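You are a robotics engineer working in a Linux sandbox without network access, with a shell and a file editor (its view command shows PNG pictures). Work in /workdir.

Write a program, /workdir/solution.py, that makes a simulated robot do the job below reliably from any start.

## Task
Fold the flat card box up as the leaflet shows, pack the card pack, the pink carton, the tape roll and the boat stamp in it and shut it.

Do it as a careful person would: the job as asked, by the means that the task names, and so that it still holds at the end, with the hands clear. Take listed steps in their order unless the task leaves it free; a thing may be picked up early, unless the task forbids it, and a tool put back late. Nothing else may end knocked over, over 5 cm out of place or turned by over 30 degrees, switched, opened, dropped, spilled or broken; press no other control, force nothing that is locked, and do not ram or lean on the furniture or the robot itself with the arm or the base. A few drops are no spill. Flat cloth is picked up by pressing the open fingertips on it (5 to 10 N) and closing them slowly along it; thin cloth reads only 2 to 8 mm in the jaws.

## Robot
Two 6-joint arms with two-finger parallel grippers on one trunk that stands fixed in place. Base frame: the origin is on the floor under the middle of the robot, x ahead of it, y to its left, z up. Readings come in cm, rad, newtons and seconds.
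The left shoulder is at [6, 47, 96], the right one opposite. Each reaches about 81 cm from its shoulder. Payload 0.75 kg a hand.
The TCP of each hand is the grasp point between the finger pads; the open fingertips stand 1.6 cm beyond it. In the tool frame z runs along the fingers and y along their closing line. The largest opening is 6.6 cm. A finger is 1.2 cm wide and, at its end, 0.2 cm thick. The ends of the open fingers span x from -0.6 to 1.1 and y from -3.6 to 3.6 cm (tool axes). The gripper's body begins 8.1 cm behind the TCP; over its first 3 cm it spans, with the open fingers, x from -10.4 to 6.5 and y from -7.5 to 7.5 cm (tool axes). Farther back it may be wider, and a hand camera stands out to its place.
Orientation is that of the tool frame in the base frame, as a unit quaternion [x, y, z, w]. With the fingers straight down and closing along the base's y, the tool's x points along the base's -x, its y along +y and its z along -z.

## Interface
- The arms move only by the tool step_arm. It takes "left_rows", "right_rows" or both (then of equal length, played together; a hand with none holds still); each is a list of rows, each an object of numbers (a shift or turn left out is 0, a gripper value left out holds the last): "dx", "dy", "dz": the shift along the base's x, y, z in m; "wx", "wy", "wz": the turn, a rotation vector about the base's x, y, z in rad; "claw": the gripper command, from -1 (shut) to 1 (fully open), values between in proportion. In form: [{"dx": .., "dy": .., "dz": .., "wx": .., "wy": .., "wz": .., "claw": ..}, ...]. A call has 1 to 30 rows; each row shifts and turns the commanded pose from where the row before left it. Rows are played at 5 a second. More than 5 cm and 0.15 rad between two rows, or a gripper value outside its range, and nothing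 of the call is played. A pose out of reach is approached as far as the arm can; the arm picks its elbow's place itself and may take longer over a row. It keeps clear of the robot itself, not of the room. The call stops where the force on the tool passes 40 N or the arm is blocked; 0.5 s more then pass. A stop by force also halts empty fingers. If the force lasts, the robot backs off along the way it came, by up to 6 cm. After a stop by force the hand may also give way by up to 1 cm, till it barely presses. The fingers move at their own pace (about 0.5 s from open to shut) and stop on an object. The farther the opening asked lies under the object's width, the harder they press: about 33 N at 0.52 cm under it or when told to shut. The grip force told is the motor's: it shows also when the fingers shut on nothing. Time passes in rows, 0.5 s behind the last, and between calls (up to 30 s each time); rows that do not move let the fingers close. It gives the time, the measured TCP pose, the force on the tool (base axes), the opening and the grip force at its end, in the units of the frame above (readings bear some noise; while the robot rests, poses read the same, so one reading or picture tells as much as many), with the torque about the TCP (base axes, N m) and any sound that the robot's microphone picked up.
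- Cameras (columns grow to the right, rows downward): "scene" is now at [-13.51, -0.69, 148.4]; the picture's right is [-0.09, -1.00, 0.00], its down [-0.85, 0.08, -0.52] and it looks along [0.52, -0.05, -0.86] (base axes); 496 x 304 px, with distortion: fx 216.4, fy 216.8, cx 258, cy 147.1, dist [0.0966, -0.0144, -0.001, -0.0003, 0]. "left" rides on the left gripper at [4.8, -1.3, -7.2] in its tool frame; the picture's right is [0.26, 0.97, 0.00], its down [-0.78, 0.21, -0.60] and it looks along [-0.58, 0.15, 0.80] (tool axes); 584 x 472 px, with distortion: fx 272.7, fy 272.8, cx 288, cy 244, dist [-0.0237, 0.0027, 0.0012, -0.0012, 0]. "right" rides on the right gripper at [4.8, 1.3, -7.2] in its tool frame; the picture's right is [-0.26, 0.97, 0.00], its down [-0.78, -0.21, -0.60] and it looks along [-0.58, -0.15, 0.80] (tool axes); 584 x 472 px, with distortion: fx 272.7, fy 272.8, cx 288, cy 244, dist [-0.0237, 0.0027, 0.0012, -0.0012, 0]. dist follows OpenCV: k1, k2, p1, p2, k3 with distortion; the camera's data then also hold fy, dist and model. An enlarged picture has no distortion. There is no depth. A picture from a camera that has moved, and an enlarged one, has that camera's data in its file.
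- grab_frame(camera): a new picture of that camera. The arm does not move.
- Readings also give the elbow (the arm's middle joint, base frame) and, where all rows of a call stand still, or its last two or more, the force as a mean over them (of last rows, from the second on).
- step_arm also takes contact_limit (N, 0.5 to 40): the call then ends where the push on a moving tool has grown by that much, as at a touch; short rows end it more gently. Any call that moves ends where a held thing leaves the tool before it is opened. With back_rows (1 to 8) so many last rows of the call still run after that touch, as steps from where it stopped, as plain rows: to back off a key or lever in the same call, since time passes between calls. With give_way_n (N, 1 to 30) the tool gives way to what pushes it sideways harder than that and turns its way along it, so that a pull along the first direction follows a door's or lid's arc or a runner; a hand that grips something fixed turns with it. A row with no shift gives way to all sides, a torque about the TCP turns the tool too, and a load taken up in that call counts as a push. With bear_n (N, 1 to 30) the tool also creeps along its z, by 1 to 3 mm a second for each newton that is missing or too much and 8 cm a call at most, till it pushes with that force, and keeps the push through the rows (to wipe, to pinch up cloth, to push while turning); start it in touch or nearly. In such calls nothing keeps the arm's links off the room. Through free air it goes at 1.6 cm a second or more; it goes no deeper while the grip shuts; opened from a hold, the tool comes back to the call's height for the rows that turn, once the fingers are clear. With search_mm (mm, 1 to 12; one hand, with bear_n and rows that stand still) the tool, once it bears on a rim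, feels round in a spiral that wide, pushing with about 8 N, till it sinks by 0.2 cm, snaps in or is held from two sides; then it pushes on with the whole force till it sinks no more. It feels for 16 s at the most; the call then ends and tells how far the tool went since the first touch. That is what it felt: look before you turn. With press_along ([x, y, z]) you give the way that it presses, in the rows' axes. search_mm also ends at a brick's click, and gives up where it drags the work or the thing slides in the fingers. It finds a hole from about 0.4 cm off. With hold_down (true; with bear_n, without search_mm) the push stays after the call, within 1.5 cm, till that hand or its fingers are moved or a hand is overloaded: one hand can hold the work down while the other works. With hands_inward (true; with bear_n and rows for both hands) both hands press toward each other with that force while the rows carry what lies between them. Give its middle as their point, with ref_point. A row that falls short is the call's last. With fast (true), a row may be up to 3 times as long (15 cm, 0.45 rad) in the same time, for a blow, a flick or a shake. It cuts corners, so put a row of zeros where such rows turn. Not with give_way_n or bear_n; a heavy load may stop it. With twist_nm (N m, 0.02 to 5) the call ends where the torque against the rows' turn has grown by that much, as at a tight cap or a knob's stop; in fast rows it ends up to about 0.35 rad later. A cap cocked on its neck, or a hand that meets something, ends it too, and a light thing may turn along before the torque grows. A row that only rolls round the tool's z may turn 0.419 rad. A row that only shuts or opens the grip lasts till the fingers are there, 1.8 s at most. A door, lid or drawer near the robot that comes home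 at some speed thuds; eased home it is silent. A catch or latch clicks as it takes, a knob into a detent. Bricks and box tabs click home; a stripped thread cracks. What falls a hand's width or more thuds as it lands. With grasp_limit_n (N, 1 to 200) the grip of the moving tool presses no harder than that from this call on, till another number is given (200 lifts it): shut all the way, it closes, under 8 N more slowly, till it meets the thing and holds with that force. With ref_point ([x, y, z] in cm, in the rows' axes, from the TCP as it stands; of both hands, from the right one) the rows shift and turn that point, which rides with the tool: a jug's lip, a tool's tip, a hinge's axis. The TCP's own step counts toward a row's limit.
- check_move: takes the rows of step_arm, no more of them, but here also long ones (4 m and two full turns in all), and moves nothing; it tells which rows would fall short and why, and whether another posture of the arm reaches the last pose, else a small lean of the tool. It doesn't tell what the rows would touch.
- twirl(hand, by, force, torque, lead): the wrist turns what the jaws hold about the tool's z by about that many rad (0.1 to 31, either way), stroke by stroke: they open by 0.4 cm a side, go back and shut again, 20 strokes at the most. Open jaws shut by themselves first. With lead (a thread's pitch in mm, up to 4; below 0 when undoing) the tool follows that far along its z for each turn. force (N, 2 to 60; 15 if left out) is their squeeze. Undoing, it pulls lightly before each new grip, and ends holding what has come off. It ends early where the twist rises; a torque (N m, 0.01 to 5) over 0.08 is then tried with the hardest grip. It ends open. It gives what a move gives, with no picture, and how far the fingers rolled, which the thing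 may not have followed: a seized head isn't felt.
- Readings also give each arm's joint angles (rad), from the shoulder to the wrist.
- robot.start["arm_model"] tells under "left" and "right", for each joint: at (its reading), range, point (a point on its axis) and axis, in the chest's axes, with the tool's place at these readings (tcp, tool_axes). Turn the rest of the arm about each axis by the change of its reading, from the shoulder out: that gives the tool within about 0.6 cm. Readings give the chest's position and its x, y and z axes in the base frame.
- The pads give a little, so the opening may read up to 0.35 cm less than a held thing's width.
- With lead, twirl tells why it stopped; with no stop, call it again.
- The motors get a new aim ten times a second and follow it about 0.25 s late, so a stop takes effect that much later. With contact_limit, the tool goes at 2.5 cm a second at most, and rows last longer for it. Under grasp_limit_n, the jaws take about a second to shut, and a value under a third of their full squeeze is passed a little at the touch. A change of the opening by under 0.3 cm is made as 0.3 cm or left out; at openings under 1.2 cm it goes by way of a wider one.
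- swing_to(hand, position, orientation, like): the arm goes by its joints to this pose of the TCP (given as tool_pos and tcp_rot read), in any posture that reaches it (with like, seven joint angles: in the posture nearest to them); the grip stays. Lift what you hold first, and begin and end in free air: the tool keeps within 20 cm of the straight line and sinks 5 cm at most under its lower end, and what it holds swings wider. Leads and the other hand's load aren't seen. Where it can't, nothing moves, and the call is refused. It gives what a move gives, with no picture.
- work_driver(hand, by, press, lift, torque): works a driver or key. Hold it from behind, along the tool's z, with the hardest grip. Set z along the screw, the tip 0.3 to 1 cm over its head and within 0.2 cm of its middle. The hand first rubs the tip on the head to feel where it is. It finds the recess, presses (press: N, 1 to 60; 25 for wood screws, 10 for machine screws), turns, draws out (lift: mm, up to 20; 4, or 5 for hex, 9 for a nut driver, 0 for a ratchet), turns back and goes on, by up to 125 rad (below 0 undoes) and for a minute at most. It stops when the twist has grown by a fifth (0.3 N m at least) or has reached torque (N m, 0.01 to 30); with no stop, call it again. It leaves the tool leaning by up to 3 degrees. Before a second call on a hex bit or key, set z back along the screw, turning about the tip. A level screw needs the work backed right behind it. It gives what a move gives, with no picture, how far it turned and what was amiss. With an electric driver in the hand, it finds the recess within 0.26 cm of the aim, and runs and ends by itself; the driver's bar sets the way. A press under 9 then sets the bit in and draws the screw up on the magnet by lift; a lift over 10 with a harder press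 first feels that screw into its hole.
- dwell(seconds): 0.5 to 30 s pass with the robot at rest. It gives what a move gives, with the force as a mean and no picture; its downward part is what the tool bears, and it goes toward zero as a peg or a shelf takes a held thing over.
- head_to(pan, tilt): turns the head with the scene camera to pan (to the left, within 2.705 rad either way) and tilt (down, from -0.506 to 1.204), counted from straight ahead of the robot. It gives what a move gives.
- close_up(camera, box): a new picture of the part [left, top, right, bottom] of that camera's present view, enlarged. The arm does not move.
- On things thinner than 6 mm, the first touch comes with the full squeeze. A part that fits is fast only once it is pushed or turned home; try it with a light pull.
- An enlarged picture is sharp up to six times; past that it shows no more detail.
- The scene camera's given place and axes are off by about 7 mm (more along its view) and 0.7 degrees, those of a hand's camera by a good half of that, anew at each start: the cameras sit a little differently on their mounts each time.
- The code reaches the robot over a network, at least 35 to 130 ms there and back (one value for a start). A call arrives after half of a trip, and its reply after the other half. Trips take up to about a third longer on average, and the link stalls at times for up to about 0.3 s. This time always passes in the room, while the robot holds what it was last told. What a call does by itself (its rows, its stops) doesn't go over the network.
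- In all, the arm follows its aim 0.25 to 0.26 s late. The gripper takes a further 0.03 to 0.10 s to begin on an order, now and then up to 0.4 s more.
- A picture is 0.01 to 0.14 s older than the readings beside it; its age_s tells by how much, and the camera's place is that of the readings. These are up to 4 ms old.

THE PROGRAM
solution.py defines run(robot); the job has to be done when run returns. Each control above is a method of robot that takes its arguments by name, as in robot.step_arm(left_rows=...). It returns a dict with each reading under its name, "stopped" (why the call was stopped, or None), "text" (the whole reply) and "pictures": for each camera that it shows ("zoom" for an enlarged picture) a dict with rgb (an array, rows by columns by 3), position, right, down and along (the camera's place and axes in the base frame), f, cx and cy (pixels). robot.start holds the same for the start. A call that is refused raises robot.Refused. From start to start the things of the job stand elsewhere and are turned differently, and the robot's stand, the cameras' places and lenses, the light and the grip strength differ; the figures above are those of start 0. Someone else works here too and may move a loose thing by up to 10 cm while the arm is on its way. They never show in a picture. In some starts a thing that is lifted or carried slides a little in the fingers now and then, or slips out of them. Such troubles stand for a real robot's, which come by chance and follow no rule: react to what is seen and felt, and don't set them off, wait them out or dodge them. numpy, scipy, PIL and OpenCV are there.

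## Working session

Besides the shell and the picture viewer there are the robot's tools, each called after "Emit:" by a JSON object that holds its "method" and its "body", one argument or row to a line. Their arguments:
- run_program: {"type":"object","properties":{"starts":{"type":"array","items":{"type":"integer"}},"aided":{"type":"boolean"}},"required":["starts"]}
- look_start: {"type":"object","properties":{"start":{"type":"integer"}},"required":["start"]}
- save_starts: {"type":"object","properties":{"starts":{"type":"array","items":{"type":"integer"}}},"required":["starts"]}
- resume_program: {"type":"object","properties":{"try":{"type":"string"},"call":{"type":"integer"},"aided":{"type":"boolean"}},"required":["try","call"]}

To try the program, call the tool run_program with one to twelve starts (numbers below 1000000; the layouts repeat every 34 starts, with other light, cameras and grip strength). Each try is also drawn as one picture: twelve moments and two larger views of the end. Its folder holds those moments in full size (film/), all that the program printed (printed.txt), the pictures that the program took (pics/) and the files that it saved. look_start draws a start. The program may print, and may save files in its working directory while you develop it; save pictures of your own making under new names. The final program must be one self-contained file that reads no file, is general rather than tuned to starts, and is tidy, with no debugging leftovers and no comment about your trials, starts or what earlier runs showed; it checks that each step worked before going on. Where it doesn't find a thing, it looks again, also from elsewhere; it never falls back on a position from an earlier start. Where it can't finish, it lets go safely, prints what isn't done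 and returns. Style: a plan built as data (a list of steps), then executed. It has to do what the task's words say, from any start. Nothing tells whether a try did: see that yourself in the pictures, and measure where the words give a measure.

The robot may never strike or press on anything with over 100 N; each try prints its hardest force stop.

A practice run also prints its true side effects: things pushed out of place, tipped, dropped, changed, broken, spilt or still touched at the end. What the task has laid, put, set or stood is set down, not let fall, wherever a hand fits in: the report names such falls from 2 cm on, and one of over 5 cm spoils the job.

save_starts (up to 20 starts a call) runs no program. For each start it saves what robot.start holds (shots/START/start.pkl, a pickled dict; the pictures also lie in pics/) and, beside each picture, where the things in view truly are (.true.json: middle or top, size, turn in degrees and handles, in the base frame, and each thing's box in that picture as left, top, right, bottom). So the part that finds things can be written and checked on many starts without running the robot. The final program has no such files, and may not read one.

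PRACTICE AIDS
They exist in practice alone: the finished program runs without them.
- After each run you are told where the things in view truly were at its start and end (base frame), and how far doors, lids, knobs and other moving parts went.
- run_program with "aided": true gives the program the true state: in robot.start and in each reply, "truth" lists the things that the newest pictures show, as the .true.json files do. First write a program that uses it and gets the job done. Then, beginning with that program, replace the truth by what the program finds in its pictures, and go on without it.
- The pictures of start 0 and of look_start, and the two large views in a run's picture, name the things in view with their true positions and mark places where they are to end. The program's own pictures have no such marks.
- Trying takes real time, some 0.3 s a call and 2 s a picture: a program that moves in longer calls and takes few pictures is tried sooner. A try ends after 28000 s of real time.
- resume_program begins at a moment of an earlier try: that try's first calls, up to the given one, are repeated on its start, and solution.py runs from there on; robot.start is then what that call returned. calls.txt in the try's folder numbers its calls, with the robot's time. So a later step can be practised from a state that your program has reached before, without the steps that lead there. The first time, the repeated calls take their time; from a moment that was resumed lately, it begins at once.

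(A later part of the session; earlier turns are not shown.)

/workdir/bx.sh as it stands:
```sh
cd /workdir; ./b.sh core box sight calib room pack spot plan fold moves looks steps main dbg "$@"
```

```bash
cd /workdir; cat dev/plan.py dev/room.py dev/pack.py dev/spot.py
```

```text
# ---------------------------------------------------------------- choosing and reaching poses

CHOSE = []  # dbg
FINGERS = 8                 # the first spheres of an arm are those of its fingers


def leaning(closing, lean=(0, 0, 0)):
    """Tool axes: fingers down, then the wrist leant along `lean`, whose length is in degrees."""
    R, degrees = frame(-UP, closing), np.linalg.norm(lean)
    return about(cross(UP, lean), degrees) @ R if degrees > 1e-6 else R


def at(point, R, width=0.0, finger=0):
    """The pose that has the fingertips' middle, or with finger = 1 or -1 that fingertip, at the point."""
    return point - R @ (0, finger * width / 2, TIP), R, width


def shifted(pose, shift):
    return pose[0] + shift, pose[1], pose[2]


def gap_to_dots(balls, dots):
    return cdist(balls[:, :3], dots).min(1) - balls[:, 3]


def crowding(balls, others):
    gaps = cdist(balls[:, :3], others[:, :3]) - balls[:, 3:] - others[:, 3]
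    return max(0.0, 1 - (gaps.min() - 1.0) / 3.0)


class Keep:
    """Points of the box to keep off: all of them with the gripper's body, those that stand up with the fingers too.

    The fingers may touch the panels named in `worked`.
    """

    def __init__(self, boxes, worked=()):
        self.body = np.vstack([box.dots() for box in boxes if box] + [NOWHERE])
        rest = np.vstack([box.dots([name]) for box in boxes if box for name in PANELS if name not in worked] + [NOWHERE])
        self.fingers = rest[rest[:, 2] > TABLE + 2.2]


def off_deck(balls):
    return (np.hypot(np.maximum(0, balls[:, 0] - DECK_X), np.maximum(0, balls[:, 2] - DECK_Z)) - balls[:, 3]).min()


def strain(hand, pose, keep, aloft=False):
    """How cramped a pose is (0 is free, 1 touches the room, the box or a joint's end), and the arm's spheres."""
    bot = hand.bot
    q = hand.arm.joints(*pose[:2])
    balls = hand.arm.balls(q, pose[2])
    z, r, deck = balls[:, 2], balls[:, 3], off_deck(balls) - 1.0
    if deck < 5:
        deck = min(deck, off_deck(hand.motors.balls(q, pose[2])) - 1.9)   # the robot's own guard goes by the motors
    body = slice(0 if aloft else FINGERS, None)
    beside = np.maximum(0, bot.edge - balls[:, :3] @ bot.inward)
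    gaps = [(hand.arm.slack(q), 0.3),
            (deck, 1.6),
            ((np.hypot(beside, np.maximum(0, z - TABLE)) - r)[body].min() - 0.3, 1.5),
            (gap_to_dots(balls[body], bot.things).min() - 0.5, 2.0),
            (gap_to_dots(balls[body], keep.body).min(), 1.5),
            (gap_to_dots(balls[:FINGERS], keep.fingers).min(), 1.2)]
    hand.why = int(np.argmax([1 - gap / wanted for gap, wanted in gaps]))  # dbg
    return max(max(0.0, 1 - gap / wanted) for gap, wanted in gaps), balls


def rate(hand, make, settings, keep):
    """The workable settings of a stroke, best first: (cost, setting, spheres swept).

    `settings` holds pairs of an extra cost and the arguments with which `make` gives the stroke's poses.
    """
    rated = []
    why = [0] * 7  # dbg
    for extra, setting in settings:
        worst, swept, q0 = 0.0, [], None
        for pose in make(*setting):
            q = hand.arm.joints(*pose[:2])
            cramped, balls = strain(hand, pose, keep)
            worst, q0 = max(worst, cramped, 0 if q0 is None else np.abs(q - q0).max() - 1.2), q
            swept.append(balls)
            if worst >= 1:
                why[hand.why if cramped >= 1 else 6] += 1  # dbg
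                break
        else:
            rated.append((extra + worst ** 2, setting, np.vstack(swept)))
    if not rated: CHOSE[:] = 'none fits', hand.side, why  # dbg
    return sorted(rated, key=lambda r: r[0])


def best_pair(firsts, seconds):
    """The least cost, and the settings for it, at which two hands can work and keep apart."""
    best, least = None, np.inf
    for a in firsts:
        for b in seconds:
            if a[0] + b[0] >= least:
                break
            crowded = crowding(a[2], b[2])
            if crowded < 1 and a[0] + b[0] + crowded ** 2 < least:
                best, least = (a[1], b[1]), a[0] + b[0] + crowded ** 2
                parts = (a[0], b[0], crowded)  # dbg
    if best is None:
        raise Trouble("there is no room for the hands")
    CHOSE[:] = np.array(parts), best  # dbg
    return least, *best


def choose(hand, make, settings, keep):
    """The best setting of a stroke while the other hand stays where it is."""
    return best_pair(rate(hand, make, settings, keep), [(0, None, hand.bot.other(hand).balls)])[1]


def travel(hand, goal, box):
    """Through free air to the goal, by the shortest of a few routes that keeps clear."""
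    arm, width = hand.arm, goal[2]
    q0, q1 = arm.joints(*hand.aim[:2]), arm.joints(*goal[:2])

    def raised(q, by):
        return q + by * np.array([0, 1, -0.3, 0, 0, 0])

    def drawn_in(q):
        return np.r_[q[0], 1.7, 2.0, 0, 1.25, (q0[5] + q1[5]) / 2]

    routes = [[]] + [[raised(q0, by), raised(q1, by)] for by in (0.1, 0.2, 0.35)]
    routes += [[raised(q0, by), drawn_in(q0), drawn_in(q1), raised(q1, by)] for by in (0.1, 0.3)]
    if abs(q1[0] - q0[0]) > 0.9:
        routes = routes[-2:]
    best, least = None, np.inf
    others, keep = hand.bot.other(hand).balls, Keep([box])

    def cramped(pose):
        own, balls = strain(hand, pose, keep, aloft=True)
        return max(own, crowding(balls, others))

    floor = max(0.3, *(cramped((*arm.pose(q), width)) for q in (q0, q1)))
    for route in routes:
        stops, poses = [q0] + route + [q1], []
        for a, b in zip(stops, stops[1:]):
            n = int(max(1, np.abs(b - a) @ [1, 0.7, 0.7, 0.7, 0.7, 0.7] / 0.13, abs(b[0] - a[0]) / 0.07))
            poses += [(*arm.pose(a + (b - a) * t), width) for t in np.arange(1, n + 1) / n]
        worst = max(map(cramped, poses))
        if worst < least:
            best, least = poses, worst
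        if worst <= floor + 0.1:
            break
    if least > max(1.0, floor + 0.1):
        raise Trouble(f"the {hand.side} hand finds no free way")
    if hand.play_rows(best, True):
        raise Trouble(f"the {hand.side} hand met something on its way")


def leeway(bot, box):
    """How far (cm) the box is from the deck, from the other things, and from tipping off the table."""
    dots = box.dots()
    raised = dots[dots[:, 2] > TABLE + 2.6]
    return min(raised[:, 0].min(initial=99) - DECK_X - 0.3, cdist(dots[:, :2], bot.things[:, :2]).min() - 0.8,
               box.middle @ bot.inward - bot.edge - 4)


def fitted_in(bot, box):
    """The box shifted as little as will give it room."""
    shifts = sorted((np.array([x, y, 0.0]) for x in range(-5, 6) for y in range(-5, 8)), key=np.linalg.norm)
    best, least = None, np.inf
    for shift in shifts:
        if np.linalg.norm(shift) >= least:
            break
        moved = Box(box.middle + shift, box.axes, box.angles)
        cost = np.linalg.norm(shift) + 8 * max(0, 1.0 - leeway(bot, moved))
        if cost < least:
            best, least = moved, cost
    return best


def passage(bot, box, middle, yaw):
    """States of the box on a clear way over the table to that place."""
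    spin = wrapped(yaw - box.yaw)
    count = int(max(abs(spin) / 12, np.linalg.norm(middle - box.middle) / 4)) + 1
    return [box] + [fitted_in(bot, box.moved(box.middle + (middle - box.middle) * t, box.yaw + spin * t))
                    for t in np.arange(1, count + 1) / count]


# ---------------------------------------------------------------- the table and what else is on it

def table_edge(view):
    """The table's front edge: the direction into the table, and how far along it the edge lies."""
    tone = np.float32(np.clip(view.rgb.sum(2) / view.table.sum() * 1.3, 0, 1) * np.clip(1.4 - 4 * np.abs(view.warm), 0, 1))
    offsets, best = np.arange(0, 36, 0.1), (-np.inf,)
    for degrees in np.arange(33, 57, 0.5):
        inward = heading(degrees)
        points = offsets[:, None, None] * inward + np.arange(10, 60, 0.5)[:, None] * cross(inward, UP) + UP * TABLE
        pixels = view.project(points)
        shown, tones = open_to(view, points) & (pick(view.warm, pixels) < 0.6), pick(tone, pixels)
        steps = (np.maximum(0, tones[8:] - tones[:-8]) * shown[8:]).sum(1)
        if steps.max() > best[0]:
            best = steps.max(), inward, offsets[steps.argmax() + 4]
    if best[0] < 5:
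        raise Trouble("the table's edge is not to be seen")
    return best[1:]


def clutter(view, inward, edge):
    """Points of what lies on the table. The leaflet, large and white, is taken to rise from its rim."""
    cells = grid((55, 15), 50, 0.5, TABLE + 0.9)
    rgb, warm = (pick(image, view.project(cells)) for image in (view.rgb, view.warm))
    shown = open_to(view, cells) & (cells @ inward > edge + 1)
    near = np.linalg.norm(cells[..., :2] - (35, 10), axis=2) < 48
    table = np.percentile(rgb[shown & near & (np.abs(warm) < 0.3)], 60, axis=0)
    white = np.uint8(shown & ((rgb / table).min(2) > 1.3))
    coloured = np.uint8(shown & (np.abs(warm) > 0.5) & (rgb.max(2) > 0.6 * table.max()))
    tall = np.zeros_like(white)
    for outline in cv2.findContours(cv2.morphologyEx(white, cv2.MORPH_CLOSE, np.ones((3, 3))), cv2.RETR_EXTERNAL, cv2.CHAIN_APPROX_SIMPLE)[0]:
        if cv2.contourArea(outline) > 400:
            cv2.fillConvexPoly(tall, cv2.convexHull(outline), 1)
    rise = np.minimum(0.35 * cv2.distanceTransform(tall, cv2.DIST_L2, 3), 20)[..., None]
    points = cells + (view.position - cells) * rise / (view.position[2] - TABLE)
    taken = (tall | cv2.morphologyEx(coloured | white, cv2.MORPH_OPEN, np.ones((4, 4)))) > 0
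    return np.vstack([points[::3, ::3][(taken & near)[::3, ::3]], NOWHERE])


# ---------------------------------------------------------------- the goods

BOARD = 0.9                 # thickness of the board on which the goods lie
GOODS_BOARD = (17.0, 19.0, BOARD)
# size; place (u, v) in the box; the jaws' line there, from u; the jaws' possible lines on the thing, from its length
GOODS = {"tape roll": ((4.0, 4.0, 1.6), (2.45, -2.3), 0, range(0, 180, 15)),
         "pink carton": ((4.0, 4.0, 1.6), (2.45, 2.6), 0, (0, 90)),
         "card pack": ((7.0, 5.0, 1.6), (-3.9, 0.2), 90, (90,)),
         "boat stamp": ((3.6, 2.8, 1.7), (6.35, 0.0), 90, (0,))}


class Good:
    """One of the things to pack: the middle of its underside, and the heading of its length."""

    def __init__(self, name, foot, yaw):
        self.name, self.foot, self.yaw, self.size = name, np.array(foot, float), yaw, GOODS[name][0] if name in GOODS else GOODS_BOARD

    def width(self, line):
        return self.size[line == 90]


def spin_to_place(good, box, line, lean, flip, half_turns):
    return wrapped(box.yaw + GOODS[good.name][2] - good.yaw - line, 180) + 180 * half_turns


def take_stroke(good, box):
    """Take a thing by its sides, carry it low over the wall and set it down at its place."""
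    place = box.point("floor", *GOODS[good.name][1], CARD / 2)

    def make(line, lean, flip, half_turns):
        jaws = heading(good.yaw + line)
        back, slant = cross(jaws, UP), np.sin(np.radians(lean))
        R = leaning(jaws * flip, back * lean)
        hold = UP * (0.35 + 0.8 * abs(slant)) - back * 0.4 * slant
        spin = spin_to_place(good, box, line, lean, flip, half_turns)

        def pose(t, height, width):
            F, foot = about(UP, spin * t), good.foot + (place - good.foot) * t
            return at(np.r_[foot[:2], height] + F @ hold, F @ R, width)
        wide, loose, high = min(OPEN, good.width(line) + 2.2), good.width(line) + 0.7, TABLE + WALL + 1.5
        return [pose(0, high, wide), pose(0, good.foot[2], wide)] + [pose(t, high, good.width(line)) for t in np.linspace(0, 1, 6)] + \
               [pose(1, place[2], loose), pose(1, high, loose)]
    return make


def take_settings(name):
    return [(abs(lean) / 100 + abs(half_turns) / 10, (line, lean, flip, half_turns))
            for line in GOODS[name][3] for lean in (0, 10, -10, 20, -20, 30, -30, 38, -38) for flip in (1, -1) for half_turns in (-1, 0, 1)]


def drag_stroke(good, shift):
    """Both fingertips bear on a thing's top and draw it along."""
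    def make(lean, flip):
        R = leaning(cross(shift, UP) * flip, unit(shift) * lean)
        top = good.foot + UP * (good.size[2] + 0.8 * abs(np.sin(np.radians(lean))))
        return [at(top + shift * t, R, min(OPEN, good.size[1] - 1.8)) for t in np.linspace(0, 1, 8)]
    return make


DRAG_SETTINGS = [(abs(lean) / 100, (lean, flip)) for lean in (-45, -38, -30, -20, -10, 10, 20, 30, 38, 45) for flip in (1, -1)]


# ---------------------------------------------------------------- finding the goods by their prints

def oval(u, v, a, b):
    return [(u + a * np.cos(t), v + b * np.sin(t)) for t in np.arange(0, 2 * np.pi, 0.2)]


def patch(u, v):
    return oblong(u - 0.2, u + 0.2, v - 0.16, v + 0.16)


# the upper faces, as outlines in cm with their colours in parts of the table's grey
PRINTS = {
    "tape roll": [(oval(0, 0, 2, 2), (0.5, 1.2, 1.2)), (oval(0, 0, 1.3, 1.3), (0.8, 0.62, 0.42))],
    "pink carton": [(oblong(-2, 2, -2, 2), (1.9, 1.2, 1.4)), (oval(0, 0.15, 1.27, 1.27), (1.9, 1.55, 1.35))]
                   + [(patch(u, v), (0.7, 0.5, 0.5)) for u, v in ((-0.37, 1.3), (-1.02, -0.78), (1.02, -0.78))],
    "card pack": [(oblong(-3.5, 3.5, -2.5, 2.5), (2.0, 1.95, 1.9)), (oblong(-3.15, 3.15, 0.6, 2.15), (1.75, 1.75, 1.75)),
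                  (oblong(-3.15, 3.15, -0.3, 0.6), (1.37, 1.34, 1.16)), (oblong(-3.15, 3.15, -2.15, -0.3), (1.07, 1.06, 0.7)),
                  (oval(0.75, -1.4, 2.2, 0.42), (1.35, 1.44, 1.5)), (oblong(-3.0, -1.3, -1.7, -0.4), (0.6, 0.6, 0.45))],
    "boat stamp": [(oblong(-1.8, 1.8, -1.4, 1.4), (1.8, 1.5, 1.15)), (oblong(-1.25, 1.25, -1.1, -0.45), (1.35, 1.09, 0.8)),
                   (oblong(-0.7, 0.7, -0.72, -0.33), (0.55, 0.5, 0.45)), (oblong(-0.04, 0.04, -0.33, 0.95), (1.0, 0.85, 0.7))],
}


WOOD = np.array([1.75, 1.4, 1.0], np.float32)


def tint(colours):
    """Colours on a scale on which more light only adds a constant, and wood is neutral."""
    return np.log((colours + 0.2) / (WOOD + 0.2)).astype(np.float32)


def painted(name, yaw, step):
    """A thing's upper face as a picture from above, its mean brightness taken off, and the weight of each pixel."""
    fine, half = 0.04, int(np.hypot(*GOODS[name][0][:2]) / 2 / step) + 2
    size = int(round((2 * half + 1) * step / fine))
    image = np.zeros((size, size, 4), np.float32)
    for outline, colour in PRINTS[name]:
        corners = np.array(outline) @ about(UP, yaw)[:2, :2].T
        cv2.fillPoly(image, [np.int32(np.round((corners[:, ::-1] / fine + (size - 1) / 2) * 16))], (*colour, 1), shift=4)
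    image = cv2.resize(cv2.GaussianBlur(image, (0, 0), 0.1 / fine), (2 * half + 1,) * 2, interpolation=cv2.INTER_AREA)
    face, weight = tint(image[..., :3] / np.maximum(image[..., 3:], 0.01)), np.clip(image[..., 3] * 4 - 3, 0, 1)
    weight /= weight.sum()
    return face - (face.mean(2) * weight).sum(), weight


def match_print(view, name, top, half, step, yaws):
    """How well (up to 1), where and at which yaw a thing's print shows in the level square about `top`."""
    cells = grid(top, half + 4.5, step, top[2])
    footprint = step * view.f / np.linalg.norm(top - view.position)
    image = tint(pick(cv2.GaussianBlur(view.rgb, (0, 0), 0.4 * footprint), view.project(cells)) / view.table)
    planes = np.dstack([image.mean(2), (image ** 2).sum(2), ~open_to(view, cells)]).astype(np.float32)
    outside, best = np.abs(cells - top).max(2) > half, (-np.inf,)
    for yaw in yaws:
        face, weight = painted(name, yaw, step)
        mean, square, hidden = cv2.split(cv2.filter2D(planes, -1, weight))
        shared = sum(cv2.filter2D(image[..., c], -1, face[..., c] * weight) for c in range(3))
        scores = 2 * shared / (square - 3 * mean ** 2 + ((face ** 2).sum(2) * weight).sum()) - hidden / 2 - 9 * outside
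        cell = np.unravel_index(scores.argmax(), scores.shape)
        best = max(best, (scores[cell], cells[cell], yaw), key=lambda found: found[0])
    return best


def sighted(view, good, half=1.5, turns=range(-12, 13, 3)):
    """A thing's exact place near where it is thought to be, and how well it shows there."""
    rise = UP * good.size[2]
    score, top, yaw = match_print(view, good.name, good.foot + rise, half, 0.08, good.yaw + np.array(turns if "roll" not in good.name else [0]))
    return score, Good(good.name, top - rise, yaw)


def search_good(view, name, around, half, board):
    """Look for a thing over a wide square; it lies on the board or on the table."""
    height = GOODS[name][0][2]
    _, top, yaw = match_print(view, name, np.r_[around[:2], TABLE + BOARD + height], half, 0.2, range(0, 1 if "roll" in name else 360, 12))
    if np.any(np.abs((top - board.foot) @ about(UP, board.yaw))[:2] > np.array(board.size[:2]) / 2):
        top += (top - view.position) * BOARD / (view.position - top)[2]
    return sighted(view, Good(name, top - UP * height, yaw), 0.8)


def search_board(view, around, half, yaws):
    cells = grid(around, half + 15, 0.25, TABLE + BOARD * 0.6)
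    evidence = np.clip(3 * pick(view.warm, view.project(cells)) - 1.5, -1, 1) * open_to(view, cells)
    length, width, _ = GOODS_BOARD
    corners = np.c_[oblong(-length / 2, length / 2, -width / 2, width / 2), np.zeros(4)]
    score, middle, yaw = best_place(evidence, cells, lambda yaw: [corners @ about(UP, yaw).T], yaws)
    return score, Good("board", np.r_[middle[:2], TABLE], yaw)
```

```bash
cd /workdir; cat dev/sight.py dev/calib.py
```

```text
# ---------------------------------------------------------------- pictures, and fitting the box to them

class View:
    """A picture without distortion, with the camera's place and its axes right, down and along."""

    def __init__(self, picture):
        self.f, self.centre = picture["f"], np.array([picture["cx"], picture["cy"]])
        self.position = np.array(picture["position"], float)
        self.axes = Rotation.from_matrix(np.stack([picture[key] for key in ("right", "down", "along")], 1)).as_matrix()
        rgb = np.asarray(picture["rgb"], np.float32)
        if "dist" in picture:
            K = np.array([[self.f, 0, self.centre[0]], [0, picture["fy"], self.centre[1]], [0, 0, 1]])
            plain = np.array([[self.f, 0, self.centre[0]], [0, self.f, self.centre[1]], [0, 0, 1]])
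            rgb = cv2.undistort(rgb, K, np.array(picture["dist"], float), None, plain)
        self.rgb = cv2.GaussianBlur(rgb, (0, 0), 0.7)
        self.clear = np.zeros(rgb.shape[:2], np.uint8)
        self.clear[3:-3, 3:-3] = 1
        red, blue, bright = self.rgb[..., 0], self.rgb[..., 2], self.rgb.sum(2)
        light = np.percentile(bright, 90)
        warm = (red - blue) / (bright + 0.3 * light) / 0.14
        grey = (bright > 0.45 * light) & (warm < 0.5)
        self.table = np.median(self.rgb[grey], 0) if grey.any() else np.full(3, light / 4)
        self.warm = np.float32((red / self.table[0] - blue / self.table[2]) / ((bright + 0.3 * light) / self.table.sum()) / 0.34)
        self.shade = np.log(red + 0.03 * light)

    def project(self, points, pose=None):
        position, axes = pose or (self.position, self.axes)
        q = (points - position) @ axes
        return self.f * q[..., :2] / np.maximum(q[..., 2:], 0.5) + self.centre

    def hide(self, points, margin):
        """Leave out the part of the picture that a convex body covers."""
        hull = cv2.convexHull(np.clip(self.project(points), -3000, 3000).astype(np.int32))
        cv2.fillConvexPoly(self.clear, hull, 0)
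        cv2.polylines(self.clear, [hull], True, 0, 2 * margin)

    def hide_spheres(self, spheres):
        depths = (spheres[:, :3] - self.position) @ self.axes[:, 2]
        for pixel, radius, depth in zip(self.project(spheres[:, :3]), spheres[:, 3], depths):
            if depth > 2 * radius:
                cv2.circle(self.clear, tuple(map(int, pixel)), int((1.1 * radius + 0.4) * self.f / depth), 0, -1)


def pick(image, pixels):
    if not pixels.size:
        return np.zeros(pixels.shape[:-1], image.dtype)
    return cv2.remap(image, pixels.astype(np.float32), None, cv2.INTER_LINEAR)


def open_to(view, points):
    """Which of these points the view shows, past the deck and what has been left out."""
    rays = points - view.position
    slope = rays[..., 0] / np.minimum(rays[..., 2], -1e-6)
    past = np.minimum(*(points[..., 0] + slope * np.maximum(0, z - points[..., 2]) for z in (DECK_Z, TABLE + 2.5)))
    return (pick(view.clear, view.project(points)) > 0) & (past > DECK_X + 1.3) & (rays @ view.axes[:, 2] > 2)


def rims():
    """Points along the edges of each panel: place, outward direction, edge number, and the crease it lies on."""
    found, number = {}, 0
    for name, (_, _, _, outline) in PANELS.items():
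        loops = [outline]
        if name == "floor":
            loops += [np.c_[oblong(u, u + 3.75, -6.25, -5.75), np.zeros(4)][::-1] for u in (-6.55, 2.8)]
        sense = np.sign(cv2.contourArea(outline[:, :2].astype(np.float32), True))
        rows = []
        for a, b in (pair for loop in loops for pair in zip(loop, np.roll(loop, -1, 0))):
            length, number = np.linalg.norm(b - a), number + 1
            out = sense * cross(b - a, UP) / length
            for t in np.arange(0.35, length - 0.3, 0.45):
                point = a + (b - a) * t / length
                beyond = tuple(map(float, (point + 0.02 * out)[:2]))
                joined = [other for other, panel in PANELS.items() if (panel[0] == name or other == PANELS[name][0])
                          and cv2.pointPolygonTest(panel[3][:, :2].astype(np.float32), beyond, False) > 0]
                crease = -1 if not joined else CREASES.index(name if joined[0] == PANELS[name][0] else joined[0])
                rows.append(np.r_[point, out, number, crease])
        found[name] = np.array(rows)
    return found


RIMS = rims()
FACES = {}
for _name, _panel in PANELS.items():
    FACES[_name] = cv2.fillPoly(np.zeros((900, 600), np.uint8), [np.int32(np.round(_panel[3][:, :2] * 20 + (300, 340)))], 1)


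def crossings(places, origin, points):
    """For each panel, how far along the ray from the origin to each point it is met (1 is at the point)."""
    met = []
    for name, (R, t) in places.items():
        o, d = (origin - t) @ R, (points - origin) @ R
        s = -o[2] / np.where(np.abs(d[:, 2]) < 1e-9, 1e-9, d[:, 2])
        cell = np.clip((o[:2] + s[:, None] * d[:, :2]) * 20 + (300.5, 340.5), 0, (599, 899)).astype(int)
        met.append(np.where((FACES[name][cell[:, 1], cell[:, 0]] > 0) & (s > 0), s, np.inf))
    return np.array(met)


class Edges:
    """The edges of the box that a view shows, and where the picture has them."""

    def __init__(self, view, box):
        self.view, self.local = view, {}
        places = {name: box.place(name) for name in PANELS}
        bent = np.r_[[abs(box.angles[name]) > 50 for name in CREASES], True]
        rows, owners = [], []
        for k, (name, (R, t)) in enumerate(places.items()):
            rim = RIMS[name][bent[RIMS[name][:, 7].astype(int)]].copy()
            rim[:, 2] = np.sign((view.position - t) @ R[:, 2]) * CARD / 2
            rows.append(np.c_[rim, rim[:, :3] @ R.T + t, rim[:, 3:6] @ R.T, np.tile(R[:, 2], (len(rim), 1))])
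            owners += [k] * len(rim)
        rows, owners = np.vstack(rows), np.array(owners)
        points, out, normal = rows[:, 8:11], rows[:, 11:14], rows[:, 14:17]
        rays = points - view.position
        distance = np.linalg.norm(rays, axis=1)
        pixels = view.project(points)
        tangent = view.project(points + 0.05 * np.cross(normal, out)) - pixels
        across = tangent[:, ::-1] * (1, -1) / (np.linalg.norm(tangent, axis=1, keepdims=True) + 1e-9)
        across *= np.sign(((view.project(points + 0.05 * out) - pixels) * across).sum(1))[:, None]
        met = crossings(places, view.position, points)
        met[owners, np.arange(len(owners))] = np.inf
        seen = (met.min(0) > 1 - 0.25 / distance) & (np.abs((rays * normal).sum(1)) > 0.12 * distance) & open_to(view, points[None])[0]
        beside = points + (across @ view.axes[:, :2].T) * 0.22
        free = np.isinf(crossings(places, view.position, beside).min(0))
        rows[free & ((rays * out).sum(1) < 0), 2] *= -1
        self.free, self.owners, self.local, self.number = free[seen], owners[seen], rows[seen, :3], rows[seen, 6]
        self.pixels, self.across = view.project(self.points(box)), across[seen]

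    def points(self, box):
        places = [box.place(name) for name in PANELS]
        R, t = np.array([p[0] for p in places])[self.owners], np.array([p[1] for p in places])[self.owners]
        return np.einsum("nij,nj->ni", R, self.local) + t

    def strengths(self, reach):
        """How much each pixel on a line across each edge looks like that edge."""
        offsets = np.arange(-reach - 2, reach + 3)
        lines = self.pixels[:, None] + offsets[None, :, None] * self.across[:, None]
        warm, shade, clear = (pick(image, lines) for image in (self.view.warm, self.view.shade, self.view.clear))

        def step(a):
            return (a[:, :-4] + 2 * a[:, 1:-3] - 2 * a[:, 3:-1] - a[:, 4:]) / 3

        carded = np.clip(2 * warm[:, :-4], 0, 1) * clear[:, :-4] * clear[:, 4:]
        return carded * np.tanh(2 * np.where(self.free[:, None], np.maximum(0, step(warm) + 0.2 * step(shade)),
                                             1.5 * np.abs(step(shade))))

    def match(self, reach):
        """Find each edge within `reach` pixels of where it is expected."""
        raw = self.strengths(reach)
        pooled = raw.copy()
        for shift in (-1, 1):
            pooled += 0.5 * np.roll(raw, shift, 0) * (np.roll(self.number, shift) == self.number)[:, None]
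        offsets = np.arange(-reach, reach + 1)
        best = np.clip((pooled * np.exp(-0.5 * (offsets / reach) ** 2)).argmax(1), 1, 2 * reach - 1)
        a, b, c = (pooled[np.arange(len(best)), best + i] for i in (-1, 0, 1))
        self.found = offsets[best] + np.clip(0.5 * (a - c) / np.minimum(a - 2 * b + c, -1e-6), -1, 1)
        self.weight = np.clip(b - 0.15, 0, 1)
        return self

    def misses(self, box, pose=None):
        return ((self.view.project(self.points(box), pose) - self.pixels) * self.across).sum(1) - self.found


def solve(misses, x, prior, weight, noise, rounds=3):
    """Robust least squares. `prior` is the information matrix that holds x to zero."""
    for _ in range(rounds):
        e = misses(x)
        J = np.array([(misses(x + d) - e) / 1e-4 for d in np.eye(len(x)) * 1e-4]).T
        for _ in range(2):
            w = weight / noise ** 2 / (1 + (e / noise) ** 2) ** 1.5
            information = J.T @ (J * w[:, None]) + prior
            step = -np.linalg.solve(information, J.T @ (w * e) + prior @ x)
            x, e = x + step, e + J @ step
    return x, information


def grid(middle, half, step, height):
    """Points of a level square about the middle, as the rows (x) and columns (y) of a picture from above."""
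    line = np.arange(-half, half + step / 2, step)
    return np.stack(np.broadcast_arrays(middle[0] + line[:, None], middle[1] + line, height), -1)


def best_place(evidence, cells, outlines, yaws, rim=1.5):
    """Where, and at which yaw, a shape covers the most evidence and has the least of it about its rim.

    `outlines(yaw)` gives the shape's polygons about the origin.
    """
    step, best = cells[1, 0, 0] - cells[0, 0, 0], (-np.inf,)
    for yaw in yaws:
        polygons = outlines(yaw)
        half = int((max(np.abs(polygon[:, :2]).max() for polygon in polygons) + rim) / step) + 2
        shape = np.zeros((2 * half + 1, 2 * half + 1), np.uint8)
        for polygon in polygons:
            cv2.fillPoly(shape, [np.int32(np.round((polygon[:, 1::-1] / step + half) * 16))], 1, shift=4)
        about_it = cv2.distanceTransform(1 - shape, cv2.DIST_L2, 3) * step < rim
        scores = cv2.filter2D(np.float32(evidence), -1, np.float32(2 * shape) - about_it, borderType=cv2.BORDER_CONSTANT)
        cell = np.unravel_index(scores.argmax(), scores.shape)
        if scores[cell] / about_it.sum() > best[0]:
            best = scores[cell] / about_it.sum(), cells[cell], yaw
    return best


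def search_box(view, box, half, turns):
    """The box moved and turned to where the picture has card of its shape."""
    cells = grid(box.middle, half + 28, 0.5, box.middle[2])
    evidence = np.clip(3 * pick(view.warm, view.project(cells)) - 1.5, -1, 1) * open_to(view, cells)

    def outlines(yaw):
        turned = Box(box.middle, about(UP, yaw), box.angles)
        corners = [PANELS[name][3] @ R.T + t - view.position for name in PANELS for R, t in [turned.place(name)]]
        return [c * (box.middle - view.position)[2] / c[:, 2:] + view.position - box.middle for c in corners]

    _, middle, yaw = best_place(evidence, cells, outlines, box.yaw + np.asarray(turns))
    return Box(middle, about(UP, yaw), box.angles)


def varied(box, x):
    """The box shifted by x[:2] cm, turned by x[2] degrees, and its creases turned by the rest."""
    return Box(box.middle + (x[0], x[1], 0), about(UP, box.yaw + x[2]), {name: box.angles[name] + d for name, d in zip(CREASES, x[3:])})


def refine(views, box, loose, reaches=(7, 5, 3, 3)):
    """Fit the box's place and its loose creases to the edges nearby; a crease that does not show stays as it is."""
    x, prior = np.zeros(3 + len(CREASES)), np.diag(np.r_[1.5, 1.5, 5, [8 if name in loose else 1.5 for name in CREASES]] ** -2.0)
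    for reach in reaches:
        found = [Edges(view, varied(box, x)).match(reach) for view in views]
        x, _ = solve(lambda x: np.concatenate([edges.misses(varied(box, x)) for edges in found]), x, prior,
                     0.3 * np.concatenate([edges.weight for edges in found]), max(1, reach / 2.5), 1)
    return varied(box, x)


def support(views, box):
    """How well the pictures bear out each panel's edges (their sum), and how many of its points they show."""
    total, count = np.zeros(len(PANELS)), np.zeros(len(PANELS))
    for view in views:
        edges = Edges(view, box)
        total += np.bincount(edges.owners, (edges.strengths(2) * (0.6, 0.95, 1, 0.95, 0.6)).max(1), len(PANELS))
        count += np.bincount(edges.owners, minlength=len(PANELS))
    return total, count


def merit(views, box):
    total, count = support(views, box)
    return (total - 0.4 * count).sum()


def agreement(views, box):
    total, count = support(views, box)
    return total.sum() / max(60, count.sum())


def scan(views, box, name, expected):
    """The box with one crease at the angle that suits the pictures best, its next panel turning along or not."""
    child = {"back wall": "lid", "front wall": "wall top", "wall top": "inner wall"}.get(name)
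    angles = np.arange(-30 if "ear" in name else 0, 96 if "wall" in name else 125, 3 if name in ("back wall", "lid") else 5)
    options = [box] + [box.folded({name: angle}) for angle in angles]
    if child:
        options += [box.folded({name: angle, child: box.angles[child] + box.angles[name] - angle}) for angle in angles
                    if -5 < box.angles[child] + box.angles[name] - angle < 110]
    return max(options, key=lambda option: merit(views, option) + 1.5 * (option is box)
               - min(3, abs(option.angles[name] - expected) / 10))


def fit_box(views, guesses, loose):
    """The box as the pictures show it. The first guess is what is expected."""
    starts = guesses + [search_box(views[0], guess, 14, range(-40, 41, 4)) for guess in guesses]
    box = max((refine(views, start, loose, (12, 8, 5, 3, 3)) for start in starts), key=lambda box: merit(views, box))
    for _ in range(3):
        before = box
        for name in loose:
            box = scan(views, box, name, guesses[0].angles[name])
        if box is before:
            break
        box = refine(views, box, loose)
    return box


# ---------------------------------------------------------------- learning the errors of arms and cameras

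ERRORS = np.r_[np.radians([1.5, 1, 1, 3, 2.5, 3]), 0.5, 0.4, 0.2, np.radians([0.5, 0.5]), [0.6] * 3, np.radians([0.4] * 3)]


class Shot:
    """A picture of a hand's camera with the joint readings that go with it."""

    def __init__(self, hand):
        self.hand, self.picture = hand, hand.bot.call("grab_frame", camera=hand.side)["pictures"][hand.side]
        self.q, self.opening, self.reading, self.other = hand.q, hand.opening, hand.reading, hand.bot.other(hand).balls
        self.plain = View(self.picture)

    def camera(self, errors):
        (p0, R0), (p, R) = self.reading, Arm(*self.hand.build, errors).pose(self.q)
        return p + R @ ((self.plain.position - p0) @ R0 + errors[11:14]), R @ turn(errors[14:]) @ R0.T @ self.plain.axes

    def view(self, margin=10):
        view, (p, R) = View(self.picture), self.hand.arm.pose(self.q)
        view.position, view.axes = self.camera(self.hand.errors)
        finger = np.array([(x, y, z) for xs, ys, z in (((-0.5, 1), (0, 0.3), 1.7), ((-1.6, 1.9), (0, 3.6), -4), ((-1.6, 1.9), (0,), -6))
                           for x in xs for y in ys])
        for side in (1, -1):
            view.hide(p + ((finger + (0, self.opening / 2, 0)) * (1, side, 1)) @ R.T, margin)
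        view.hide_spheres(self.other)
        return view


def fit_camera(view, box, reaches=(50, 35, 22, 12, 6, 4, 3), spread=(1.5, 0.06)):
    """Move a view's camera till the box lies as in its picture. Returns the share of edges found, and the information."""
    position, axes, x = view.position, view.axes, np.zeros(6)

    def pose(x):
        return position + x[:3], turn(x[3:]) @ axes

    for reach in reaches:
        edges = Edges(view, box).match(reach)
        x, information = solve(lambda x: edges.misses(box, pose(x)), x, np.diag(np.repeat(spread, 3) ** -2.0),
                               0.15 * edges.weight, max(1, reach / 2.5), 2)
        view.position, view.axes = pose(x)
    return (edges.weight * (np.abs(edges.misses(box)) < 1.5)).sum() / max(80, len(edges.weight)), information


def shown_share(hand, pose, dots):
    """Roughly which share of these points the hand's camera shows clear of the fingers."""
    q = (dots - pose[0]) @ pose[1] - (4.8, 0, -7.2)
    depth = np.maximum(q @ (-0.58, 0, 0.81), 1e-3)
    down = q @ (-0.81, 0, -0.58) / depth
    return ((np.abs(q[:, 1]) < depth) & (down > -0.85) & (down < 0.1)).mean()


def viewpoints(hand, box, count):
    """Poses, as unlike each other as may be, from which the hand's camera shows most of the box."""
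    random, dots, keep, found = np.random.default_rng(0), box.dots(), Keep([box]), []
    toward = unit((hand.arm.shoulder - box.middle) * (1, 1, 0))
    for _ in range(4000):
        place = box.middle + 9 * toward + random.uniform((-12, -12, 7), (12, 12, 14))
        pose = at(place, leaning(heading(random.uniform(0, 360)), heading(random.uniform(0, 360)) * random.uniform(0, 48)), OPEN)
        if shown_share(hand, pose, dots) > 0.65 and strain(hand, pose, keep, True)[0] < 0.2:
            found.append(pose)
    if len(found) < count:
        raise Trouble(f"the {hand.side} hand finds no view of the box")
    qs = np.array([hand.arm.joints(*pose[:2]) for pose in found]) * (3, 2, 2, 1, 1.5, 0.7)
    chosen = [int(qs[:, 5].argmin())]
    while len(chosen) < count:
        chosen.append(int(np.linalg.norm(qs[:, None] - qs[chosen], axis=2).min(1).argmax()))
    return [found[i] for i in sorted(chosen, key=lambda i: qs[i, 5])]


def resect(shot, box, rough):
    """A shot's view with the camera put where the picture of the box says it is, and that pose's weight."""
    view = shot.view(25 if rough else 10)
    if rough:
        seen = search_box(view, box, 7, range(-12, 13, 2))
        F = box.axes @ seen.axes.T
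        view.position, view.axes = box.middle + F @ (view.position - seen.middle), F @ view.axes
    share, information = fit_camera(view, box, (35, 22, 12, 6, 4, 3) if rough else (12, 6, 4, 3))
    scatter = np.linalg.inv(information) + np.diag(np.repeat((0.05, 0.002), 3) ** 2)
    return share, view, np.linalg.cholesky(np.linalg.inv(scatter)).T


def fit_hands(hands, shots, box):
    """Find both hands' errors and the box's true place from their pictures of it.

    Returns the box, and the least number of one hand's pictures that agree with the result.
    """
    size = len(ERRORS)
    for rough in (True, False, False):
        fits = [(shot, view, whiten) for shot in shots for share, view, whiten in [resect(shot, box, rough)] if share > 0.55]
        if len(fits) < 6:
            return box, 0

        def misses(x):
            F, rows = about(UP, x[-1]), []
            for shot, view, whiten in fits:
                position, axes = shot.camera(x[hands.index(shot.hand) * size:][:size])
                seen = box.middle + (x[-3], x[-2], 0) + F @ (view.position - box.middle)
                rows.append(whiten @ np.r_[position - seen, rotvec(axes @ (F @ view.axes).T)])
            return np.concatenate(rows)

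        x = np.concatenate([hand.errors for hand in hands] + [np.zeros(3)])
        for noise in (50, 10, 3):
            x, _ = solve(misses, x, np.diag(np.r_[ERRORS, ERRORS, 3, 3, 3] ** -2), noise ** 2, noise, 2)
        agreeing = [shot.hand for (shot, _, _), miss in zip(fits, np.abs(misses(x)).reshape(-1, 6)) if miss.max() < 4]
        log('   calib', len(fits), len(agreeing), x[-3:])  # dbg
        for k, hand in enumerate(hands):
            hand.correct(x[k * size:][:size])
        box = box.moved(box.middle + (x[-3], x[-2], 0), box.yaw + x[-1])
    return box, min(agreeing.count(hand) for hand in hands)
```

```bash
cd /workdir; ./bx.sh; ls tmp | tr '\n' ' '; ls runs | tail -8; cat tmp/m.py; cat tmp/ed.py; cat tmp/rs.py; cat tmp/p2.py; ls runs/*067* 
```

```text
a.png an1.py an2.py b.png c1.py c2.py c3.py cal_033_start1.pkl cal_033_start2.pkl cal_033_start42.pkl d1.py ed.py g1.py g2.py g3.py g4.py g5.py geo.py k.py k2.py k3.py k4.py l1.py l2.py log.txt m.py m0.png m1.png m2.png o0 o1 off.py p1.py p2.py r.py rs.py s1.py s2.py sight_old.py t1.py t2.py t3.py t4.py t5.py t6.py t7.py v.py w1.py w2.py w3.py w4.py w5.py 065_start1
066_start1
066_start3
067_start1
067_start3
067_start5
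067_start8
068_start1
exec(open('/workdir/tmp/v.py').read())
r=sys.argv[1]; a,b=int(sys.argv[2]),int(sys.argv[3]); names=sys.argv[4].split(',') if len(sys.argv)>4 else []
import glob
r=os.path.basename(glob.glob('/workdir/runs/%s*'%r)[0])
for d in data(r):
    if d['tag']=='move' and a<=d['n']<=b:
        T=d['truth']; B=T.get('flat card box'); B0=globals().get('B0') or B
        X=Box(*d['box']); G=lambda p:(p-X.middle)@X.axes; V=lambda p:p@X.axes
        s=' '.join('%s %s off %s w%.2f F%s'%(k[0],np.round(G(h['pose'][0]+TIP*h['pose'][1][:,2]),1),np.round(V(h['pose'][0]-h['aim'][0]),1),h['w'],np.round(V(h['force'])).astype(int)) for k,h in d['hands'].items())
        print(d['n'],s,'|',np.round(V(np.array(B['centre'])-B0['centre']),1),round(wrapped(B['yaw']-B0['yaw'])),round(B['tilt']),'|',' '.join('%.0f'%T[n]['now'] if n in T else '-' for n in names),(d['stop'] or '')[:30])
def sub(f,old,new):
    s=open('/workdir/dev/'+f).read(); assert s.count(old)==1,(f,s.count(old),old); open('/workdir/dev/'+f,'w').write(s.replace(old,new))
def fn(f,name,new):
    """replace a top-level def/class"""
    import re
    s=open('/workdir/dev/'+f).read(); m=re.search(r'^(def|class) %s\b.*?(?=^\S|\Z)'%name,s,re.S|re.M); assert m,(f,name)
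    body=m.group(0); tail=body[len(body.rstrip('\n')):]
    open('/workdir/dev/'+f,'w').write(s[:m.start()]+(new.strip('\n')+tail if new else '')+s[m.end():])
# usage: rs.py run step [last]  -> writes dev/r.py with the state saved before that step, prints the call number
import sys,pickle,glob,numpy as np
np.set_printoptions(threshold=10**7,legacy='1.25')
r=glob.glob('/workdir/runs/%s*'%sys.argv[1])[0]; D=pickle.load(open(r+'/data.pkl','rb')); k=int(sys.argv[2])
d=[d for d in D if d['tag']=='state' and d['step']==k][0]
def plain(x):
    if isinstance(x,np.ndarray): return np.round(x,6).tolist()
    if isinstance(x,dict): return {a:plain(b) for a,b in x.items()}
    if isinstance(x,(list,tuple)): return [plain(a) for a in x]
    if isinstance(x,np.generic): return x.item()
    return x
open('/workdir/dev/r.py','w').write('\nRESUME=%r\nN0=%d\n'%((plain(d['state']),int(sys.argv[4]) if len(sys.argv)>4 else k,int(sys.argv[3]) if len(sys.argv)>3 else 99),d['n']))
print(r,'call',d['n'])
# offline bot from a saved state: st(run,step)
import os; os.environ['MODS']='core box sight calib room pack spot plan fold moves looks steps main'
exec(open('/workdir/tmp/l1.py').read())
def log(*a): print(*a)
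class Rb: pass
def offline(i=1):
    s,T=start(i); rb=Rb(); rb.start=dict(s); b=Bot(rb,s['arm_model']); return b
def put(h,pose):
    p,R=h.motors.pose(h.arm.joints(*pose[:2])); L=h.bot.last; L[h.side+'_tool_pos']=p; L[h.side+'_tcp_rot']=Rotation.from_matrix(R).as_quat(); h.restart()
def parked(b):
    for h in b.hands:
        away=unit((PARK[h.side]-WORK)*(1,1,0)); put(h,(PARK[h.side],leaning(cross(away,UP),away*36)))
def st(run,step):
    r=os.path.basename(glob.glob('/workdir/runs/%s*'%run)[0]); S=[d for d in data(r) if d['tag']=='state' and d['step']==step][0]['state']; b=offline()
    for h,e,u in zip(b.hands,S['errors'],S['build']): h.build=u; h.motors=Arm(*u); h.correct(e)
    b.box=Box(*S['box']); b.things=S['things']; b.board,b.board_home=[x and Good('board',*x) for x in S['boards']]
    for k,v in S['plain'].items(): setattr(b,k,v)
    parked(b); return b
def station(b,s):
    along=cross(b.inward,UP); m=b.inward*(b.edge+s.inset)+along*s.along+UP*(TABLE+CARD/2)
    return fitted_in(b,b.box.moved(m,np.degrees(np.arctan2(along[1],along[0]))+s.yaw))
runs/067_start1:
calls.txt
data.pkl
film
film.png
log.txt
pics
printed.txt
solution.py

runs/067_start3:
calls.txt
data.pkl
film
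film.png
log.txt
pics
printed.txt
solution.py

runs/067_start5:
calls.txt
data.pkl
film
film.png
log.txt
pics
printed.txt
solution.py

runs/067_start8:
calls.txt
data.pkl
film
film.png
log.txt
pics
printed.txt
solution.py
```

```bash
cd /workdir; grep -n -A22 "STEP roll" runs/067_start3/log.txt | cut -c1-170 | head -16; echo; grep -n -A14 "STEP roll" runs/067_start5/log.txt | cut -c1-170 | head -30; ls tmp/*leaf* start0/pics pics | head -30
```

```text
68:STEP roll the front wall and lock its tabs 457
69-  bring [34.86  1.63] -22 cost 0.61
70-   carry left 0.8987534801256921 7 7 [(0.92, 'left'), (0.9, 'left'), (0.91, 'right')]
71-   confirm 0.74
72-  look 473 0.73 [35.4  1.9] -20 err [0.9 0.3] 0 rs:83 ls:80
73-   cost 0.59 [0.07 0.26 0.5 ] ((0, 30, 0, 20, 1), (-4, 0, 30, 90, 180))
74-   confirm 0.67
75-   SOUND 522 heard: click, click
76-  look 532 0.73 [35.7  1.6] -21 err [0.8 0.3] 1 fw:77(89) wt:95(81) iw:77(98)
77:STEP roll the front wall and lock its tabs 532
78-   cost 0.53 [0.02 0.25 0.5 ] ((0, 30, 0, 20, 1), (-4, 0, 30, 90, 180))
79-   confirm 0.53
80-  TROUBLE the tabs didn't click
81-  look 613 0.73 [34.9  1.3] -23 err [0.8 0.4] -0 fw:77(89) wt:97(82) iw:74(97)
82:STEP roll the front wall and lock its tabs 613
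83-   cost 0.55 [0.03 0.27 0.5 ] ((0, 30, 0, 20, 1), (-4, 0, 30, 90, 180))

61:STEP roll the front wall and lock its tabs 455
62-  bring [34.65  1.41] -22 cost 0.67
63-   carry left 0.8680723437878244 7 7 [(0.87, 'left'), (0.96, 'left'), (0.94, 'right')]
64-   confirm 0.73
65-  look 474 0.73 [36.4  2.9] -13 err [0.3 0.4] 0 rs:81 ls:79
66-  bring [34.65  1.41] -22 cost 0.66
67-   carry right 0.3438345511412192 2 2 [(0.92, 'left'), (0.63, 'left'), (0.34, 'right'), (0.73, 'right')]
68-   confirm 0.71
69-  look 489 0.73 [35.1  2. ] -21 err [0.3 0.4] 0 rs:82 ls:78
70-   cost 0.65 [0.07 0.33 0.5 ] ((0, 30, 0, 20, 1), (-4, 0, 30, 90, 180))
71-   confirm 0.70
72-   STOP 531 stopped in row 1 (right hand): the force on the tool passed its limit at 44 N (the reading
73-  TROUBLE the right hand was stopped
74-  look 548 0.72 [35.3  2.6] -18 err [0.3 0.5] -0 fw:56 wt:34 iw:5(1)
75:STEP roll the front wall and lock its tabs 548
76-  bring [38.89 -0.  ] -34 cost 1.24
77-   carry right 0.3049364515425253 3 3 [(1.0, 'left'), (0.3, 'right')]
78-   confirm 0.69
79-  look 563 0.71 [38.2  1. ] -32 err [0.4 0.5] 1 rs:77 ls:73
80-   cost 1.27 [0.82 0.25 0.45] ((2, 30, 0, 10, 1), (-4, 0, 30, 90, 225))
81-   confirm 0.71
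82-  TROUBLE the tabs didn't click
83-  look 657 0.70 [40.5  5. ] -44 err [0.4 0.5] -0 fw:57 wt:33 iw:4
84-  look 661 0.71 [40.5  5. ] -44 err [0.4 0.5] -0 fw:57 wt:33 iw:4
85:STEP roll the front wall and lock its tabs 661
86-  bring [38.89 -0.  ] -34 cost 1.25
87-   carry left 0.0658641351112447 3 3 [(0.07, 'left'), (0.28, 'right'), (1.03, 'right')]
88-   confirm 0.66
89-  look 680 0.67 [40.6  0.2] -33 err [0.5 0.4] 0 rs:80 ls:65
90-  bring [38.89 -0.  ] -34 cost 1.22
pics:

start0/pics:
000_left.json
000_left.png
000_right.json
000_right.png
000_scene.json
000_scene.pngls: cannot access 'tmp/*leaf*': No such file or directory
```

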